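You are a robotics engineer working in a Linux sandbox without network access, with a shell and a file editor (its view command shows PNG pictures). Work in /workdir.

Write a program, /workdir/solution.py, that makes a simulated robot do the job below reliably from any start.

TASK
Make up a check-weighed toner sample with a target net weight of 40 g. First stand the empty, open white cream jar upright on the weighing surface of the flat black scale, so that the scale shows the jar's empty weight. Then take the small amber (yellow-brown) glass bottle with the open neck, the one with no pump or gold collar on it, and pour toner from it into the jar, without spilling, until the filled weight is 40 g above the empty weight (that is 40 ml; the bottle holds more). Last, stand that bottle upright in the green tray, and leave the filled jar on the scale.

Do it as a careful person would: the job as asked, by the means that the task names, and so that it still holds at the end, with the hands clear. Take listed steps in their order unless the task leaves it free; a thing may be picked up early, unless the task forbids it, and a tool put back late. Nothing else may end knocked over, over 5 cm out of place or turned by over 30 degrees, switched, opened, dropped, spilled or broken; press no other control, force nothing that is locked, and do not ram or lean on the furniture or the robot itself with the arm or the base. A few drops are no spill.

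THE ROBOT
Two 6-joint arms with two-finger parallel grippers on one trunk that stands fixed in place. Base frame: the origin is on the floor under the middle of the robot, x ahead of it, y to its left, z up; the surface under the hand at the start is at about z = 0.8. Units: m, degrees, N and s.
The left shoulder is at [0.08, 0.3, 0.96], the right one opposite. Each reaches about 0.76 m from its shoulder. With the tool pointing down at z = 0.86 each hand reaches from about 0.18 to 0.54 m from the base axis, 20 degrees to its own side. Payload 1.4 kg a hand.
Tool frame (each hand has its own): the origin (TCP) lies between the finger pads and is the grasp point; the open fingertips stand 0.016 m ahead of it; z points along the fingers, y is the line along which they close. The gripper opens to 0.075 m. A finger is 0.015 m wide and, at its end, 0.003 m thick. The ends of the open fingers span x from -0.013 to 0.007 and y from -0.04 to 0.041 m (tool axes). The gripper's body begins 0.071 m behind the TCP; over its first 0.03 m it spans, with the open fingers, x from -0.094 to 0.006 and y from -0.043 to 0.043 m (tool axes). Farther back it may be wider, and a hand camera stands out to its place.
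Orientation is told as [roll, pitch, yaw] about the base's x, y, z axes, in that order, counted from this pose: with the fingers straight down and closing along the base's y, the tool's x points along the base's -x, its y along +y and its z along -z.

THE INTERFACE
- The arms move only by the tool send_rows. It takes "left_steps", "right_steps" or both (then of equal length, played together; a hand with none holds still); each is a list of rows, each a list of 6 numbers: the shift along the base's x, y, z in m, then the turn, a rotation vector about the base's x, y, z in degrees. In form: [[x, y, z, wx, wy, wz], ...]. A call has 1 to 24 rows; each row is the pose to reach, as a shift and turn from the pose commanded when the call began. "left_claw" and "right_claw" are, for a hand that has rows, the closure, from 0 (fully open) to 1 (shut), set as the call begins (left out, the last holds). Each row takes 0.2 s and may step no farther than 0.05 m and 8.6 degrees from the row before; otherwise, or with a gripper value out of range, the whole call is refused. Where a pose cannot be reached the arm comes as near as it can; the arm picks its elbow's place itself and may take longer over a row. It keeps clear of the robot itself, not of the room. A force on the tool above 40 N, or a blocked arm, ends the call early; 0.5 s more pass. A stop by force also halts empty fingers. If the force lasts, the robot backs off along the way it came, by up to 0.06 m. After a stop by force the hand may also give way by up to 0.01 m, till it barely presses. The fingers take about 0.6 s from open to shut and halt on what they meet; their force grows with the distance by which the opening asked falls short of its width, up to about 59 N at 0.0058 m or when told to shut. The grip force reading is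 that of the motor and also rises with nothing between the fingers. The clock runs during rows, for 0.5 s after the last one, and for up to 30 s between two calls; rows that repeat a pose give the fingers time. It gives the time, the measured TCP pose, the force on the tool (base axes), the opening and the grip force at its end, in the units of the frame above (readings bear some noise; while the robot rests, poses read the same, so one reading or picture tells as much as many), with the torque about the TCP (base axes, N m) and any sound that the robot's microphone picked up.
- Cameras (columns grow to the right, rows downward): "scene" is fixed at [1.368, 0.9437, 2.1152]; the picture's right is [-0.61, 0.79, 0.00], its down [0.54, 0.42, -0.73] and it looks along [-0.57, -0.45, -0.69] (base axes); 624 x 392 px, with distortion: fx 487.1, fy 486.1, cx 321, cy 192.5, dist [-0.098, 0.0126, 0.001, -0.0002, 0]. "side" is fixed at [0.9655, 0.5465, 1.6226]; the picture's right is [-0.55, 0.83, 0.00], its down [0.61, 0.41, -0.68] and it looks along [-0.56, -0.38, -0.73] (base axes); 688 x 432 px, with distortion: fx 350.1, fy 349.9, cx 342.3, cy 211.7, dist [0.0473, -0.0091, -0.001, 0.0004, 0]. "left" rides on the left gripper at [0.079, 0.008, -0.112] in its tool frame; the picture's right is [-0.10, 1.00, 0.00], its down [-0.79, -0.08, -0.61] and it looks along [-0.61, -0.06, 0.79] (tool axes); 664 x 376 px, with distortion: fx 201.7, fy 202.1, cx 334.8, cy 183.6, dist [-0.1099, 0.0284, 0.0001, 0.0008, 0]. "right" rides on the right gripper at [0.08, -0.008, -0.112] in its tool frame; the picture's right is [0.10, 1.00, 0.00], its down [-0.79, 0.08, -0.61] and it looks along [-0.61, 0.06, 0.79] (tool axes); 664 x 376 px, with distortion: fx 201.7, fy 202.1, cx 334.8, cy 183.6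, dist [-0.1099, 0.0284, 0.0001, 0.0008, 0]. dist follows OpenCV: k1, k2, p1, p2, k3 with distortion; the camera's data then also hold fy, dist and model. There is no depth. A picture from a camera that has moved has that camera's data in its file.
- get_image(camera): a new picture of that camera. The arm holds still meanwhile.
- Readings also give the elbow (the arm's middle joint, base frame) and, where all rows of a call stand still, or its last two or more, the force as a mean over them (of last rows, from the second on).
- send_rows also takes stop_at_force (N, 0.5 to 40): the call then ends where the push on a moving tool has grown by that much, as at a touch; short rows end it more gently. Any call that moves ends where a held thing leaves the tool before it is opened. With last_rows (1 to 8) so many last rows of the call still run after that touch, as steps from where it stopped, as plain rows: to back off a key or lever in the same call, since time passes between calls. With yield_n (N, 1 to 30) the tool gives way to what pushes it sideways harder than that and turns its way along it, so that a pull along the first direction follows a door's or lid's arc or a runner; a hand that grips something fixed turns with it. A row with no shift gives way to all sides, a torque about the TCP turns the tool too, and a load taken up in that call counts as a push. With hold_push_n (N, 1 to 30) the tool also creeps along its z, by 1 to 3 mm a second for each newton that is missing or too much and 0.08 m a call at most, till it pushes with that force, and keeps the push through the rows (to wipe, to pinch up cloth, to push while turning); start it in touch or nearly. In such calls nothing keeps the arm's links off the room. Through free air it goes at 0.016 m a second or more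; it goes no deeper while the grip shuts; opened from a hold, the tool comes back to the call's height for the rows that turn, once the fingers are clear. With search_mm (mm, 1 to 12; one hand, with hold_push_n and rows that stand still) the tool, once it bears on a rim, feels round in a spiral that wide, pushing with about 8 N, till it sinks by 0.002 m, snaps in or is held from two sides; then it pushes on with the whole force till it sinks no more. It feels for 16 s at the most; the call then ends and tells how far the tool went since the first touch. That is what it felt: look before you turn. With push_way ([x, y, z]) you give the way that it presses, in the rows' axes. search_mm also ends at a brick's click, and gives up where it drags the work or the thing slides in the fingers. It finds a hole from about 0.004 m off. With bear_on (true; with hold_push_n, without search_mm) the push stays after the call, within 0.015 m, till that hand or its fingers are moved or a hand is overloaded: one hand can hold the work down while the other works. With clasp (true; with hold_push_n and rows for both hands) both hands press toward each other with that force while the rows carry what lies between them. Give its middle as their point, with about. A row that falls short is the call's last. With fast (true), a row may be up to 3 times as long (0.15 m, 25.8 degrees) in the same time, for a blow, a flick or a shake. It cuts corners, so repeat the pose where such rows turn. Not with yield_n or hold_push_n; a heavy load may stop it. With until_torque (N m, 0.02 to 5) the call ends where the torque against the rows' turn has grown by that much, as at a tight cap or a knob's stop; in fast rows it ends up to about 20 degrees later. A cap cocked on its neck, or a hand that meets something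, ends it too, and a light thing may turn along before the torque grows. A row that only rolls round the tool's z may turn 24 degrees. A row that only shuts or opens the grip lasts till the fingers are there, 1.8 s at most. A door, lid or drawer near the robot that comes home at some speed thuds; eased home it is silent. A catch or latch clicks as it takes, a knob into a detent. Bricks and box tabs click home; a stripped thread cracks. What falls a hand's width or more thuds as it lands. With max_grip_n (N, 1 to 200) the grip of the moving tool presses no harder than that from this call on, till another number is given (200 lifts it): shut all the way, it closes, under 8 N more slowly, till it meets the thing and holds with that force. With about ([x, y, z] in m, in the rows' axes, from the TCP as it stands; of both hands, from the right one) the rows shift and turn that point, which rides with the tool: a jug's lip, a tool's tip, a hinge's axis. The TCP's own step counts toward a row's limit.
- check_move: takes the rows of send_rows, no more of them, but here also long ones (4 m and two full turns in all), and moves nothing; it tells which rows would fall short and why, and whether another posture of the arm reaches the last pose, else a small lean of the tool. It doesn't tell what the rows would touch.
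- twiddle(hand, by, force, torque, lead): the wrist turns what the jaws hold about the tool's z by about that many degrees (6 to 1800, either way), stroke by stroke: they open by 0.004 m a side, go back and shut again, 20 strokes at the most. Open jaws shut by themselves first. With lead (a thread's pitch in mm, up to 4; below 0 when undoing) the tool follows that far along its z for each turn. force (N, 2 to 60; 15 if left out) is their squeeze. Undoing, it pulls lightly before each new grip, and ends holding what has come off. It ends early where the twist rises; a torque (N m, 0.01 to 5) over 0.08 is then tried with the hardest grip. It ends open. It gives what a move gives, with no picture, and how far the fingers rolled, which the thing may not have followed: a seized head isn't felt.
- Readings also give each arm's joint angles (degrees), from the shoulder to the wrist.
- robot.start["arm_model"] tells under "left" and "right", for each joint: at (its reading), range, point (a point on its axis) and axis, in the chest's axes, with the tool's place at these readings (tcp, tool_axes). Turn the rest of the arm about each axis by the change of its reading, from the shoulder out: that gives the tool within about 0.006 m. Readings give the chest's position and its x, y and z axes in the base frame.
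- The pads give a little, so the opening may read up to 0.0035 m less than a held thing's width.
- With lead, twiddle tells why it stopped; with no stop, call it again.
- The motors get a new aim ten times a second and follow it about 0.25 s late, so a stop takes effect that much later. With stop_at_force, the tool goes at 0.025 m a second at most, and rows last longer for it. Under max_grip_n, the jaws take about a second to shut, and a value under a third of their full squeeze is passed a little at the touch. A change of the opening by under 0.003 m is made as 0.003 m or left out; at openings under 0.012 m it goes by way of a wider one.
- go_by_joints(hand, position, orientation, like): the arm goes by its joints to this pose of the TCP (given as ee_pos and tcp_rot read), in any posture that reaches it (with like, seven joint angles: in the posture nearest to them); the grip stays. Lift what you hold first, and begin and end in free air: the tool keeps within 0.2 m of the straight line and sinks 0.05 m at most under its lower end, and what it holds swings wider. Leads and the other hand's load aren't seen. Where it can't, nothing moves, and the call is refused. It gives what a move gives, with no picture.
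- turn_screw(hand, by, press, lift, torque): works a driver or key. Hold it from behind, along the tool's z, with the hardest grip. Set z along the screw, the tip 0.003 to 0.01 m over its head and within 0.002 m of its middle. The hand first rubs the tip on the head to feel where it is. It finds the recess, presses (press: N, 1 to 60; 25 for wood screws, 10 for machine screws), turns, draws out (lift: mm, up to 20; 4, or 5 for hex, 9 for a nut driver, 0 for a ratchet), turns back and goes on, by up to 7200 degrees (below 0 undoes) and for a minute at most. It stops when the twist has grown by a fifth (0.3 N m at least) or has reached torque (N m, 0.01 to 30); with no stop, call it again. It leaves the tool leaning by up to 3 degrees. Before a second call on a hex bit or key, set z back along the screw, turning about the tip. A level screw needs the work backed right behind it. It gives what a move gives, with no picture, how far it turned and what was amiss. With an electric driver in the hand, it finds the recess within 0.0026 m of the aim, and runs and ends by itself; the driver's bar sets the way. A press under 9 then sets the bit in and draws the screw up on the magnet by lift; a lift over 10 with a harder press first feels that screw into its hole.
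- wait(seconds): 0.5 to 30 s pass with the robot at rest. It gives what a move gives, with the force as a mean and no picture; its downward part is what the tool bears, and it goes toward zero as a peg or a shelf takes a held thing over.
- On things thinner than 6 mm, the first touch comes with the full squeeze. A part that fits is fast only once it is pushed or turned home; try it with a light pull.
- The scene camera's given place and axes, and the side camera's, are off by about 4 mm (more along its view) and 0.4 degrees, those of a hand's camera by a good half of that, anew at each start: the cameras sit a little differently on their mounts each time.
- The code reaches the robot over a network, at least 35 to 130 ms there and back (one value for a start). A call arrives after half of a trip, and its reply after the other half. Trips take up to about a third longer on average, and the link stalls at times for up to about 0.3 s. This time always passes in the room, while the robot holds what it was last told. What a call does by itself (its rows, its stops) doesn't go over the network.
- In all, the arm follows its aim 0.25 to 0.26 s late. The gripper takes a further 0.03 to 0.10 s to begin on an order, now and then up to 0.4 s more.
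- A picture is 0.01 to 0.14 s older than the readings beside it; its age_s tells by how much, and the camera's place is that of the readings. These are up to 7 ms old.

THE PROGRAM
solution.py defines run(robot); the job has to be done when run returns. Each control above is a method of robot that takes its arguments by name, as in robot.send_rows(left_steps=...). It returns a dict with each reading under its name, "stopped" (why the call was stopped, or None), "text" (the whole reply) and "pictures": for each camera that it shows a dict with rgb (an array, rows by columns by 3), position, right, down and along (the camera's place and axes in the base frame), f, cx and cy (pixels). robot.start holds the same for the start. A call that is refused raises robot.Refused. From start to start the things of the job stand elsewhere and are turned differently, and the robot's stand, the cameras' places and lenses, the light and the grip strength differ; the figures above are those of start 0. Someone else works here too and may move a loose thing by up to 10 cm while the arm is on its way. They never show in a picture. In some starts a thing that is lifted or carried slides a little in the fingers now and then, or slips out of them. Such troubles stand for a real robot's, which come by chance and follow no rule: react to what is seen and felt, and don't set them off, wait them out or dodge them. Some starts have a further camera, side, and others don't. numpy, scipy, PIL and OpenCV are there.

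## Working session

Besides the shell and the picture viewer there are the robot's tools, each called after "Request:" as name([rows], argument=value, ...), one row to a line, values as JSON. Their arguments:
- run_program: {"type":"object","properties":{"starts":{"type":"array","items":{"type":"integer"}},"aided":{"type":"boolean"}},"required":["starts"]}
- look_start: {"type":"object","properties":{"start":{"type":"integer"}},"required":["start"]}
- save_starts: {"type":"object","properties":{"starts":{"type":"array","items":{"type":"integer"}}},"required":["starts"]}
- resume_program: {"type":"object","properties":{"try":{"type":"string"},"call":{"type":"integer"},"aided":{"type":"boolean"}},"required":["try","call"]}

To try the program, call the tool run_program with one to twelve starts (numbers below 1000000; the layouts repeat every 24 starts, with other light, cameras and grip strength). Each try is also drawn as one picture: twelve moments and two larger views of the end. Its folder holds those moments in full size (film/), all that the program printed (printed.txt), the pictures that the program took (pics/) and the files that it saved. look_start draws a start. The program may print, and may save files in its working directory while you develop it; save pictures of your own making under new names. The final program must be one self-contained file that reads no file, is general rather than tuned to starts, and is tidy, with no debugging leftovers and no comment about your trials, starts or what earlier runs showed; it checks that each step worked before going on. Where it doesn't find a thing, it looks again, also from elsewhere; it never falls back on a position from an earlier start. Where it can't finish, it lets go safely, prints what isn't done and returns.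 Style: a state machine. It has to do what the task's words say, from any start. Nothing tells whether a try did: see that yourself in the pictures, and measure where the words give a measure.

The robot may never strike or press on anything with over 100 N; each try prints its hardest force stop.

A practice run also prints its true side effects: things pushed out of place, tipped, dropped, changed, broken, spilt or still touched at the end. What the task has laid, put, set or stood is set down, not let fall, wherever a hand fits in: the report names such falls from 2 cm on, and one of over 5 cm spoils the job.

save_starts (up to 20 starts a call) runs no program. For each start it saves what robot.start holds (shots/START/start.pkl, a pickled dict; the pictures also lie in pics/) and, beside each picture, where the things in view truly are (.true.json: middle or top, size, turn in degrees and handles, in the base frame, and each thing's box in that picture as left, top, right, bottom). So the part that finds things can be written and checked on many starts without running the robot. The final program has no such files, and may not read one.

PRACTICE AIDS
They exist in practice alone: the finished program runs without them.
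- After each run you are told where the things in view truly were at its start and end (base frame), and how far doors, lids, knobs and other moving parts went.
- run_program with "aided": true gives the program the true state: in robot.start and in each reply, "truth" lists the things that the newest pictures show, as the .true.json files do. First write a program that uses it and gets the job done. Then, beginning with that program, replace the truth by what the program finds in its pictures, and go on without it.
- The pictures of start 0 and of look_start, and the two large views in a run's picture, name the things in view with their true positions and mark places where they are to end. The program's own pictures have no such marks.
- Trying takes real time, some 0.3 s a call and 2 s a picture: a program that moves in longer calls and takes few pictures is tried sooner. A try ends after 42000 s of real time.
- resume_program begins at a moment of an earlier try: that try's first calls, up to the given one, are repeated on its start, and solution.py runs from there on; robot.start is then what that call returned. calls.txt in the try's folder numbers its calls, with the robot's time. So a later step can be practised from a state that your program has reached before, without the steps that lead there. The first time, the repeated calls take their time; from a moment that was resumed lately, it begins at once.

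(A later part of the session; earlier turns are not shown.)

View /workdir/view/a.png

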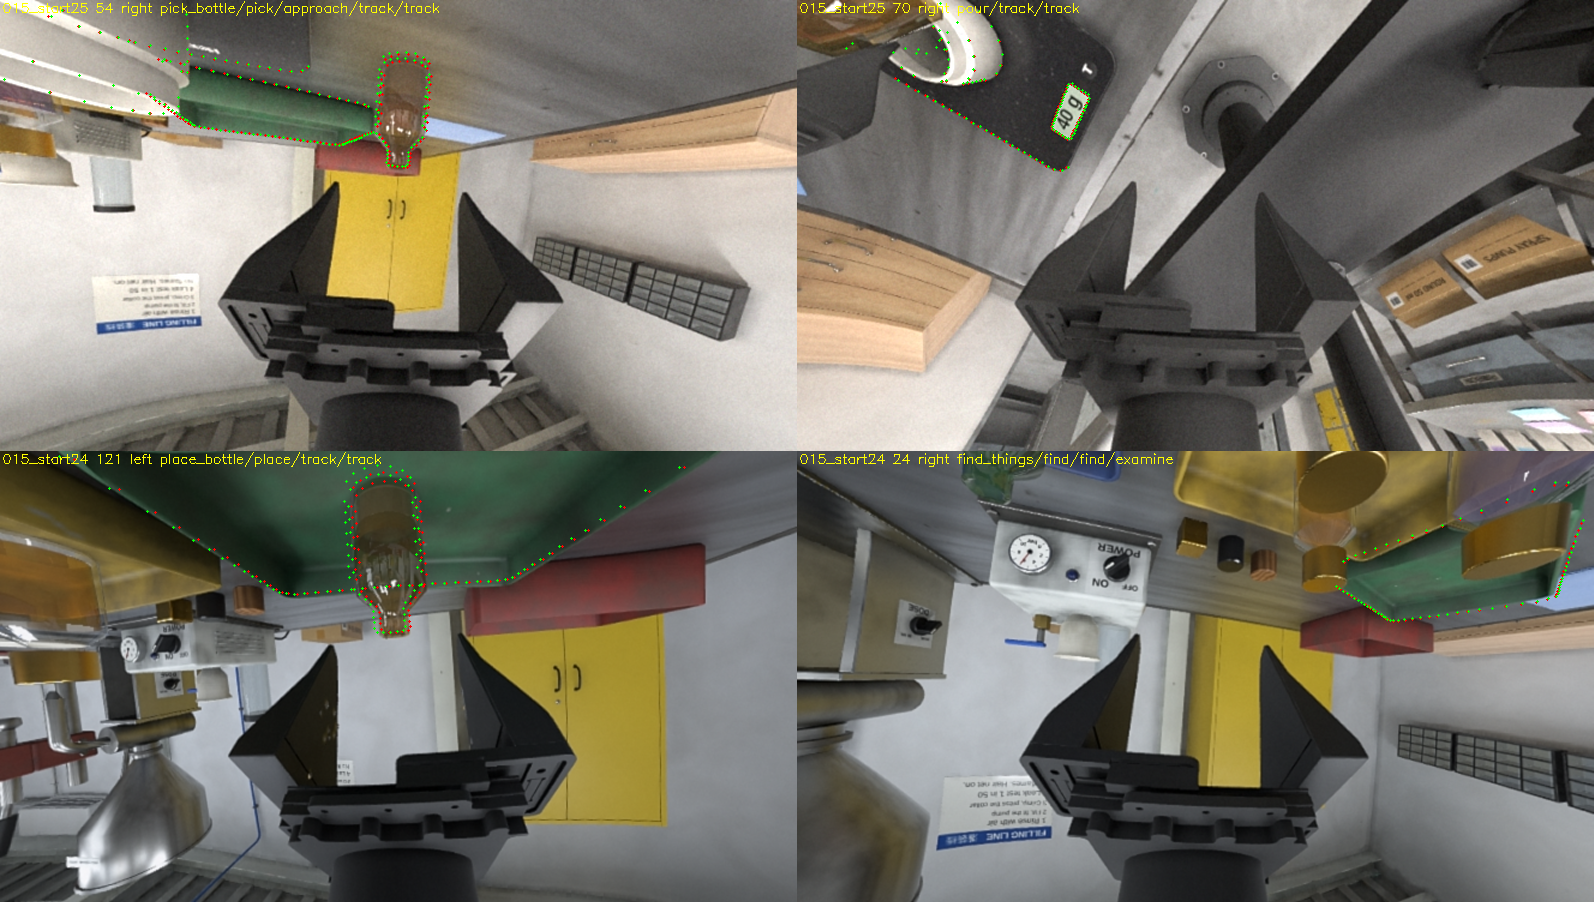

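```bash
cd /workdir && ls && wc -l src/*.py dev/*.py
```

```text
dev
pics
runs
shots
solution.py
src
start0
view
   155 src/10_geometry.py
   189 src/20_camera.py
   225 src/30_things.py
    68 src/35_display.py
   256 src/40_arm.py
   200 src/50_planning.py
   169 src/60_finding.py
   285 src/70_bench.py
   285 src/80_job.py
    64 dev/aid.py
    94 dev/base.py
    46 dev/cal1.py
    31 dev/cal10.py
    21 dev/cal11.py
    32 dev/cal12.py
    22 dev/cal13.py
    37 dev/cal14.py
    23 dev/cal15.py
    15 dev/cal16.py
    41 dev/cal2.py
    13 dev/cal3.py
    21 dev/cal4.py
    12 dev/cal5.py
    22 dev/cal6.py
    18 dev/cal7.py
    13 dev/cal8.py
    16 dev/cal9.py
    23 dev/cheat.py
     9 dev/disp.py
     6 dev/dry.py
    26 dev/e1.py
    23 dev/e2.py
    88 dev/e3.py
    14 dev/e4.py
    47 dev/e5.py
    42 dev/e6.py
    17 dev/e7.py
    40 dev/ehelp.py
     1 dev/err11.py
     8 dev/f1.py
    19 dev/f10.py
    18 dev/f11.py
    13 dev/f12.py
     7 dev/f2.py
     7 dev/f3.py
    10 dev/f4.py
     7 dev/f5.py
    18 dev/f6.py
    14 dev/f7.py
    23 dev/f8.py
    23 dev/f9.py
    41 dev/fake.py
    13 dev/fd.py
    27 dev/feas.py
    15 dev/feas2.py
    14 dev/feas3.py
     8 dev/fin.py
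    11 dev/fing.py
    23 dev/g1.py
    18 dev/g10.py
    25 dev/g2.py
    52 dev/g3.py
    17 dev/g4.py
     7 dev/g5.py
     5 dev/g6.py
    10 dev/g7.py
     7 dev/g8.py
    18 dev/g9.py
    50 dev/geo1.py
    16 dev/geo2.py
    20 dev/geo3.py
    17 dev/kin0.py
     4 dev/lay.py
    12 dev/layouts.py
    52 dev/lib.py
    11 dev/log.py
    14 dev/mont.py
     9 dev/pp.py
    11 dev/pv.py
     9 dev/sheet.py
     8 dev/show.py
    11 dev/sub.py
    14 dev/survey.py
     9 dev/t1.py
    29 dev/v1.py
     8 dev/v2.py
     7 dev/v3.py
    74 dev/vis0.py
    12 dev/x1.py
  3584 total
```

```bash
cd /workdir && cat src/80_job.py
```

```text
# ----------------------------------------------------------------------------
# The job, as a state machine
# ----------------------------------------------------------------------------

NET_WEIGHT, TOLERANCE = 40.0, 1.3
GRAMS_PER_DEGREE = 2.0
SIGHTINGS = 6
TRIES = 7


class Job:
    """Each state does one step, checks it, and returns the next state. A step that has not
    worked raises Trouble, which leads to `recover` or, in the end, to `give_up`."""

    def __init__(self, robot):
        self.bench = Bench(robot)
        self.arms, self.things = self.bench.arms, self.bench.things
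        self.empty_weight = None
        self.net_weight = 0.0
        self.poured = False

    def run(self):
        state, visits = self.clear_view, collections.Counter()
        while state:
            log('STATE', state.__name__, self.bench.reading['t'])  #DEV
            visits[state] += 1
            if visits[state] > (3 * TRIES if state == self.recover else TRIES):
                state = self.give_up
            try:
                state = state()
            except (Trouble, self.bench.robot.Refused) as trouble:
                print(f"{state.__name__}: {trouble}")
                log('TROUBLE', trouble)  #DEV
                state = self.recover

    def stands_on(self, kind, base):
        return kind in self.things and base in self.things and self.things[base].carries(self.things[kind])

    def next_step(self):
        if Scale not in self.things:
            return self.find_scale
        if any(len(arm.sightings) < SIGHTINGS for arm in self.arms):
            return self.calibrate
        if self.bench.missing:
            return self.find_things
        if self.bench.holder(Jar):
            return self.place_jar
        if not self.stands_on(Jar, Scale):
            return self.put_back if self.bench.holder(Bottle) else self.pick_jar
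        if self.empty_weight is None:
            return self.weigh_empty
        if self.bench.holder(Bottle):
            return self.place_bottle if self.poured else self.pour
        if not (self.poured and self.stands_on(Bottle, Tray)):
            return self.pick_bottle
        return self.check_result

    # Getting to know the bench

    def clear_view(self):
        for arm in self.arms:
            arm.let_go()
            self.bench.park(arm)
        return self.find_scale

    def find_scale(self):
        self.bench.find(Scale)
        return self.next_step()

    def calibrate(self):
        """Each arm learns its own errors from unlike views of the scale."""
        scale = self.things[Scale]
        for arm in self.arms:
            def sameness(joints):
                return sum(np.exp(-(length(joints - seen[0]) / 60.0) ** 2) for seen in arm.sightings)

            self.bench.park(self.bench.other(arm))
            arm.forget()
            for _ in self.bench.views([arm], scale.foot, 0.25, 75.0, 2 * SIGHTINGS, sameness):
                arm.sight(self.bench.look(arm), scale)
                if len(arm.sightings) >= SIGHTINGS:
                    break
            if len(arm.sightings) < SIGHTINGS or arm.misfit > 40.0:
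                arm.forget()
                self.bench.lose(Scale)
        self.things[Scale] = scale.slid(*np.mean([arm.error[15:] for arm in self.arms], 0))
        for arm in self.arms:
            arm.anchor(self.things[Scale])
        self.bench.park(*self.arms)
        self.bench.align_fixed_cameras()
        return self.next_step()

    def find_things(self):
        for kind in self.bench.missing:
            self.bench.find(kind)
        self.bench.map_clutter()
        return self.next_step()

    # The jar

    def pick_jar(self):
        def cost(choice):
            arm, lean = choice
            room = self.bench.room(arm, Jar, [])
            put = plan_put(arm, room, ideal_grip(Jar, lean), *self.things[Scale].spots())
            return plan_pick(arm, room, self.things[Jar], lean).cost + min(put.cost, 8.0) + abs(lean - 30) / 80

        arm, lean = min(itertools.product(self.arms, (15.0, 30.0, 40.0, 50.0, 56.0)), key=cost)
        self.bench.pick(arm, Jar, lean)
        return self.place_jar

    def place_jar(self):
        return self.place(Jar, Scale)

    def place(self, kind, base):
        arm = self.bench.holder(kind)
        self.bench.park(self.bench.other(arm))
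        plan = plan_put(arm, self.bench.room(arm), arm.grip, *self.things[base].spots())
        if plan.cost == np.inf:
            return self.pass_on
        plan.needed_for('put')  #DEV
        self.bench.move(arm, plan.joints[0])
        self.bench.confirm(base)
        self.bench.put(arm, plan)
        self.bench.track(kind, arm)
        return self.next_step()

    def weigh_jar(self):
        """Reads the display from close by, with both hands off the jar."""
        for reader in self.bench.views(self.arms, self.things[Scale].display.foot, 0.17, 70.0, 6):
            weight = self.bench.weigh([reader], 5)
            if weight is not None:
                return weight if weight > 5.0 else self.bench.lose(Jar)
        self.bench.lose(Scale)

    def weigh_empty(self):
        self.empty_weight = self.weigh_jar()
        print(f"The empty jar weighs {self.empty_weight:.0f} g.")
        return self.next_step()

    # The bottle

    def pick_bottle(self):
        jar, display = self.things[Jar], self.things[Scale].display

        def cost(choice):
            arm, lean = choice
            room, grip = self.bench.room(arm, Bottle, []), ideal_grip(Bottle, lean)
            pour = 0.0 if self.poured else plan_pour(arm, room, grip, jar, display).cost
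            put = plan_put(arm, room, grip, *self.things[Tray].spots()).cost
            return plan_pick(arm, room, self.things[Bottle], lean).cost + min(pour, 12.0) + min(put, 4.0)

        arm, lean = min(itertools.product(self.arms, (56.0, 50.0, 44.0, 60.0)), key=cost)
        self.bench.pick(arm, Bottle, lean)
        return self.next_step()

    def pour(self):
        arm, jar, display = self.bench.holder(Bottle), self.things[Jar], self.things[Scale].display
        helper = self.bench.other(arm)
        self.bench.park(helper)
        plan = plan_pour(arm, self.bench.room(arm), arm.grip, jar, display)
        if plan.cost == np.inf:
            return self.pass_on
        plan.needed_for(f'pour {np.array(plan.way)}')  #DEV
        self.bench.move(arm, plan.joints[0])
        self.bench.confirm(Scale)
        arm.sight(self.bench.look(arm), self.things[Scale])
        for _ in self.bench.views([helper], display.foot, 0.18, 70.0, 4, other_postures=plan.joints):
            if self.bench.read([helper]) is not None:
                break
        if length(self.bench.track(Jar, helper, arm) - jar.foot) < 0.008:
            self.things[Jar] = jar
        pouring = Pouring(arm, self.things[Jar], plan.way)
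        try:
            with arm.trying(plan):
                self.dose(pouring, [helper, arm])
        finally:
            if arm.grip:
                pouring.end()
        self.net_weight = self.weigh_net([helper, arm], 3)
        self.poured = self.net_weight > NET_WEIGHT - TOLERANCE
        return self.next_step()

    def weigh_net(self, readers, count):
        weight = self.bench.weigh(readers, count)
        if weight is None:
            raise Trouble("the display could not be read")
        return weight - self.empty_weight if weight > self.empty_weight - 5.0 else self.bench.lose(Jar)

    def dose(self, pouring, readers):
        """Tilts further in steps that shrink as the weight comes near."""
        self.net_weight, step = self.weigh_net(readers, 2), 0.0
        while self.net_weight < NET_WEIGHT - 0.6:
            if pouring.tilt >= (POUR_TILTS[-1] + 6.0 if self.net_weight > 2.0 else 90.0):
                raise Trouble("no more toner comes")
            self.bench.track_held(pouring.arm, 0.005 if step else 0.0)
            pouring.tilt_to(pouring.tilt + step)
            expected = self.net_weight + step * GRAMS_PER_DEGREE
            self.net_weight = self.weigh_net(readers, 2 if expected < NET_WEIGHT - 8.0 else 3)
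            while self.net_weight > expected + 8.0 and pouring.lift_off_rim():
                log('  TOUCH', self.net_weight)  #DEV
                self.net_weight = self.weigh_net(readers, 2)
            log('  POUR', round(pouring.tilt, 1), round(float(pouring.arm.held.tilt), 1), round(self.net_weight, 1), self.bench.reading['t'])  #DEV
            step = np.clip(0.75 * (NET_WEIGHT - self.net_weight) / GRAMS_PER_DEGREE, 0.6, 9.0)

    def place_bottle(self):
        return self.place(Bottle, Tray)

    # Detours

    def pass_on(self):
        """Stands what is held near the bench's middle, to be taken anew by either hand."""
        self.bench.put_aside(self.bench.holder(Vessel), BENCH_MIDDLE)
        return self.next_step()

    def put_back(self):
        self.bench.put_aside(self.bench.holder(Bottle), self.bench.last_seen[Bottle])
        return self.next_step()

    def recover(self):
        for arm in self.bench.free_arms:
            arm.let_go()
        for arm in self.arms:
            self.bench.rise_clear(arm)
        self.bench.park(*self.bench.free_arms)
        return self.next_step()

    # The end

    def check_result(self):
        self.net_weight = self.weigh_jar() - self.empty_weight
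        self.poured = self.net_weight > NET_WEIGHT - 2 * TOLERANCE
        if not self.poured:
            return self.next_step()
        self.bench.park(*self.arms)
        verdict = "Done" if self.net_weight < NET_WEIGHT + 2 * TOLERANCE else "Not on target"
        print(f"{verdict}: the jar on the scale holds {self.net_weight:.0f} g, and the bottle stands in the tray.")

    def give_up(self):
        for arm in self.arms * 3:
            with contextlib.suppress(Trouble, self.bench.robot.Refused):
                if arm.grip:
                    self.bench.put_aside(arm, self.bench.last_seen[type(arm.grip)])
                arm.let_go()
                self.bench.park(arm)
        steps = {"standing the jar on the scale": self.stands_on(Jar, Scale),
                 f"pouring {NET_WEIGHT:.0f} g (the jar holds {self.net_weight:.0f} g)": self.poured,
                 "standing the bottle in the tray": self.stands_on(Bottle, Tray)}
        print("Not done: " + ("; ".join(step for step, done in steps.items() if not done) or "the final check"))


class Pouring:
    """The bottle tilting about its lip, over the jar."""

    def __init__(self, arm, jar, way):
        self.arm, self.jar, self.way = arm, jar, way
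        self.tilt, self.rise = POUR_TILTS[0], 0.0

    def postures(self, tilts, rise):
        joints, slack = self.arm.chain.solve(*pouring_pose(self.arm.grip, self.jar, self.way, tilts, rise))
        if slack[0] < 0.2:
            raise Trouble("the bottle cannot be tilted that far")
        return joints[slack >= 0.2]

    def tilt_to(self, tilt):
        lead = self.arm.lead + self.arm.miss * [0.9, 0.9, 0.9, 0.0, 0.0, 0.0]
        self.arm.follow(self.postures(np.array([tilt]), self.rise), 0.5, lead)
        if tilt == self.tilt:
            self.arm.settle(0.003)
        self.tilt = tilt

    def lift_off_rim(self):
        """Raises the bottle a little, as it seems to rest on the jar; False once it is too high for that."""
        if self.rise > 0.01:
            return False
        self.rise += 0.004
        self.arm.follow(self.postures(np.array([self.tilt]), self.rise), 0.5)
        return True

    def end(self):
        self.arm.follow(self.postures(np.linspace(self.tilt, POUR_TILTS[0], 7), np.linspace(self.rise, 0.015, 7)), 0.8)


def run(robot):
    Job(robot).run()
```

```bash
cd /workdir && cat src/70_bench.py
```

```text
# ----------------------------------------------------------------------------
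# The robot at its bench: what it knows of the things there, and its basic skills
# ----------------------------------------------------------------------------

KINDS = (Scale, Tray, Bottle, Jar)
BENCH_MIDDLE = np.array([0.45, 0.0, TABLE])


class Bench:
    def __init__(self, robot):
        self.robot, self.reading = robot, dict(robot.start)
        self.arms = [Arm(robot, self.reading, hand) for hand in HANDS]
        self.camera_errors = {name: np.zeros(6) for name in robot.start["pictures"] if name not in HANDS}
        self.things, self.last_seen = {}, dict.fromkeys(KINDS, BENCH_MIDDLE)
        self.album = collections.deque(maxlen=16)
        self.clutter = np.zeros(MAP.shape[:2], np.float32)

    def other(self, arm):
        return self.arms[1 - self.arms.index(arm)]

    def holder(self, kind):
        return next((arm for arm in self.arms if isinstance(arm.grip, kind)), None)

    @property
    def free_arms(self):
        return [arm for arm in self.arms if not arm.grip]

    @property
    def missing(self):
        return [kind for kind in KINDS if kind not in self.things and not self.holder(kind)]

    @property
    def ground(self):
        """The map's cells at the height where a vessel would stand."""
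        bases = [self.things[kind] for kind in (Scale, Tray) if kind in self.things]
        return at_height(MAP, TABLE + sum(base.FLOOR * base.covers(MAP) for base in bases))

    def room(self, arm, without=None, other_postures=None):
        """The room round an arm, with the other arm where it is or in the given postures.
        A missing thing may be anywhere, and an arm that does not know its errors stays higher."""
        other = self.other(arm)
        postures = np.reshape(other.joints if other_postures is None else other_postures, (-1, 6))
        things = [thing for kind, thing in self.things.items() if kind is not without]
        clutter = 0 * self.clutter if self.missing else self.clutter
        top = CLUTTER_TOP + (0.04 if len(arm.sightings) < 2 else 0.0)
        return Room(things, other.spheres(postures, other.grip).reshape(-1, 4), clutter, top)

    def wait(self, seconds):
        self.reading.update(self.robot.wait(seconds=seconds))
        for arm in self.arms:
            arm.check_grip()

    # Moving

    def move(self, arm, goal):
        for waypoints in itertools.islice(routes(arm, self.room(arm), goal), 6):
            if arm.can_follow(waypoints):
                return arm.follow(waypoints, 0.6 if arm.grip else 1.0, USUAL_LEAD)
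        arm.tried.append(goal)
        raise Blocked(f"the {arm.hand} arm found no clear route")

    def rise(self, arm, height):
        plan = plan_rise(arm, self.room(arm), height).needed_for("rise")
        arm.follow(plan.joints, 0.25 if arm.grip else 0.4, np.where(USUAL_LEAD > 0, 2 * USUAL_LEAD, arm.lead))

    def rise_clear(self, arm):
        """Lifts the hand, as far as it can, over anything that may stand near it."""
        for _ in range(3):
            spheres = arm.spheres(arm.joints, arm.grip)[7:]
            height = np.clip(CLUTTER_TOP + 0.02 - (spheres[:, 2] - spheres[:, 3]).min(), 0.0, 0.06)
            if height > 0.015 and plan_rise(arm, self.room(arm), height).cost < np.inf:
                self.rise(arm, height)

    def park(self, *arms):
        for arm in arms:
            side = -arm.chain.sign
            goal = arm.nominal.solve(np.array([0.3, 0.52 * side, 1.02]), leaning(42.0 * side, 15.0))[0]
            if length(goal - arm.goal) > 1.0:
                if min(self.room(arm).clearance(arm.spheres(arm.joints, arm.grip))) < 0.02:
                    self.rise_clear(arm)
                self.move(arm, goal)

    # Looking

    def look(self, arm):
        picture = arm.snap().placed(*arm.camera)
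        picture.blockers = np.r_[arm.spheres(arm.joints, arm.grip)[7:-3], self.room(arm).spheres]
        return picture

    def overview(self):
        """Pictures of the fixed cameras, by name."""
        pictures = {}
        for name, error in self.camera_errors.items():
            picture = Picture(self.robot.get_image(camera=name)["pictures"][name]).nudged(error)
            picture.blockers = np.vstack([arm.spheres(arm.joints, arm.grip) for arm in self.arms])
            pictures[name] = picture
        return pictures

    def align_fixed_cameras(self):
        for name, picture in self.overview().items():
            outline = self.things[Scale].outline(picture.position)
            fit = fit_outline(lambda twist: (picture.nudged(twist), outline), [0.005] * 3 + [0.5] * 3)
            log('  align', name, round(fit.support, 2), round(fit.visible, 2), (fit.values * ([1e3] * 3 + [1] * 3)).round(1))  #DEV
            if fit.support > 0.5 and fit.visible > 0.5:
                self.camera_errors[name] += fit.values

    def views(self, arms, target, distance, elevation, count, judge=None, other_postures=None):
        """Brings one of the arms to one view of a place after another, for as long as asked."""
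        used = []
        for _ in range(count + 3):
            apart = [] if len(arms) > 1 else other_postures
            plans = [plan_view(arm, self.room(arm, None, apart), target, distance, elevation, used, judge)
                     for arm in arms]
            plan = min(plans, key=lambda plan: plan.cost)
            if plan.cost == np.inf:
                return
            plan.needed_for('view')  #DEV
            try:
                if len(arms) > 1:
                    self.park(self.other(plan.arm))
                self.move(plan.arm, plan.joints[0])
            except Blocked:
                continue
            yield plan.arm
            used.append(unit(target - plan.arm.camera[0]))
            if len(used) == count:
                return

    def find(self, kind):
        """Looks closely at one likely place after another, until the thing is seen there."""
        self.park(*self.free_arms)
        search = Search(kind, self.ground, self.last_seen[kind])
        for picture in self.overview().values():
            self.album.append(picture)
            search.add(picture)
        for _ in range(6):
            guess = search.best()
            log('  guess', kind.NAME, guess.foot, round(float(search.score.max()), 2))  #DEV
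            thing = self.examine(guess, search)
            if thing:
                self.things[kind] = thing
                return
            search.doubt(guess)
        raise Trouble(f"the {kind.NAME} was not found")

    def examine(self, guess, search):
        """The thing near the guess, if two close views agree on it. An arm that
        does not know its errors yet can only tell roughly, and one view has to do."""
        distance, elevation = (0.22, 45.0) if isinstance(guess, Vessel) else (0.3, 60.0)
        places = []
        for arm in self.views(self.free_arms, guess.at(guess.HEIGHT / 2 * UP), distance, elevation, 4):
            picture = self.look(arm)
            rough = recognise(picture, guess, search.ground)
            if rough and not arm.sightings:
                return rough
            if arm.sightings:
                self.album.append(picture)
            thing = rough and refit(picture, rough)
            if thing:
                for place in places:
                    if length(place - thing.foot) < 0.013:
                        return type(thing)(at_height((place + thing.foot) / 2, rough.foot[2]), thing.axes)
                places.append(thing.foot)
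            search.add(picture)
            if not thing and length(search.best().foot - guess.foot) > 0.05:
                break
        return None

    def map_clutter(self):
        self.clutter = clutter_map(self.album, self.things.values())

    def confirm(self, kind):
        """Makes sure that the cameras do not show a thing somewhere else than it was."""
        search = Search(kind, MAP, self.things[kind].foot)
        for picture in [*self.overview().values(), *map(self.look, self.arms)]:
            search.add(picture)
        log('  confirm', kind.NAME, ((search.best().foot - self.things[kind].foot) * 1e3).round(), round(float(search.score.max()), 2), round(float(search.score_near(self.things[kind])), 2))  #DEV
        if search.score.max() > max(search.score_near(self.things[kind]), 0.1) + 0.08:
            self.lose(kind)

    def track(self, kind, *arms):
        """Measures anew where a thing is, with the first of the arms' cameras that
        shows it. Gives the place of its foot as it appears to that arm."""
        for arm in arms:
            thing = refit(self.look(arm), self.things[kind])
            if thing:
                self.things[kind] = kind(at_height(thing.foot, self.things[kind].foot[2]), thing.axes)
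                return thing.foot
        self.lose(kind)

    def track_held(self, arm, tolerance=0.0):
        """Measures how the held vessel sits between the fingers; a change under the tolerance is ignored."""
        picture, ends = self.look(arm), [0 * UP, arm.grip.HEIGHT * UP]
        picture.blockers = picture.blockers[len(arm.grip.SPHERES):]
        grip = refit_grip(picture, arm.grip, arm.pose)
        if grip and length(grip.at(ends) - arm.grip.at(ends)).max() > tolerance:
            arm.grip = grip

    def lose(self, kind):
        self.last_seen[kind] = self.things.pop(kind).foot
        raise Trouble(f"the {kind.NAME} is not seen where it was")

    def read(self, arms):
        grams = (read_display(self.look(arm), self.things[Scale]) for arm in arms)
        return next((value for value in grams if value is not None), None)

    def weigh(self, arms, count):
        """The mean of some readings in a row that agree and have stopped rising, or None."""
        grams = []
        for _ in range(count + 8):
            self.wait(0.5)
            grams.append(self.read(arms))
            last = [value for value in grams if value is not None][-count:]
            if len(last) == count and np.ptp(last) <= 1 + count // 3 and last[-1] <= max(last[:-1]):
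                return float(np.mean(last))
            if grams[-3:] == [None] * 3:
                break
        return None

    # Taking up and setting down

    def approach(self, arm, kind, R):
        """Brings the open fingers round a vessel, steered by the hand's camera; gives where it is."""
        planned = self.things[kind]
        for back in (0.065, 0.04, 0.0):
            foot = self.track(kind, arm)
            if length(foot - planned.foot) > 0.025:
                self.lose(kind)
            arm.reach(foot + kind.GRIP_HEIGHT * UP - back * R[:, 2], R, 0.35)
            arm.settle()
        return self.track(kind, arm)

    def pick(self, arm, kind, lean):
        self.park(self.other(arm))
        plan = plan_pick(arm, self.room(arm, kind), self.things[kind], lean).needed_for(f"take the {kind.NAME}")
        self.move(arm, plan.joints[0])
        with arm.trying(plan):
            foot = self.approach(arm, kind, leaning(plan.heading, lean))
            grip = kind(foot, turn(2, plan.heading)).seen_from(*arm.pose)
            off_centre = grip.at(kind.GRIP_HEIGHT * UP)
            log('  off centre', off_centre)  #DEV
            if length(off_centre) < 0.012:
                arm.work_fingers(1.0, max_grip_n=kind.GRIP_FORCE)
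                self.wait(0.5)
            if not -0.006 < arm.gap - 2 * kind.RADIUS < 0.003:
                self.lose(kind)
        arm.grip = grip.slid(0.0, -off_centre[1])
        self.last_seen[kind] = self.things.pop(kind).foot
        self.rise(arm, 0.06)
        self.track_held(arm)

    def put(self, arm, plan):
        """Lowers the held vessel from the plan's first posture until it stands, and lets go."""
        kind, upright = type(arm.grip), turn(2, plan.heading)
        arm.settle(0.005)
        arm.follow(plan.joints[1:-2], 0.3)
        self.track_held(arm)
        arm.reach(*arm.grip.tool_for(plan.spot + HOVER * UP, upright), 0.3)
        arm.settle()
        for depth in np.arange(HOVER - 0.005, -0.03, -0.004):
            arm.reach(*arm.grip.tool_for(plan.spot + depth * UP, upright), 0.2)
            height = arm.held.foot[2] - plan.spot[2]
            if depth < min(height - 0.01, -0.006):
                break
        else:
            raise Trouble(f"the {kind.NAME} did not come to stand")
        arm.reach(*arm.grip.tool_for(plan.spot + (height - 0.004) * UP, upright), 0.2)
        self.things[kind] = kind(at_height(arm.held.foot, plan.spot[2]))
        arm.let_go()
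        self.rise(arm, 0.065)

    def put_aside(self, arm, near):
        """Stands the held vessel on the bare bench, between places that are known to be on it."""
        corners = [self.last_seen[type(arm.grip)]] + [thing.foot for thing in self.things.values()]
        shares = np.random.default_rng(0).dirichlet([0.4] * len(corners), 300)
        spots = at_height(np.r_[corners[:1], shares @ corners], TABLE)
        cost = 4.0 * length(spots - near)
        for thing in self.things.values():
            cost[thing.covers(spots, arm.grip.RADIUS + 0.005)] = np.inf
        best = np.argsort(cost)[:60]
        plan = plan_put(arm, self.room(arm), arm.grip, spots[best], cost[best]).needed_for("put its load aside")
        self.move(arm, plan.joints[0])
        self.put(arm, plan)
```

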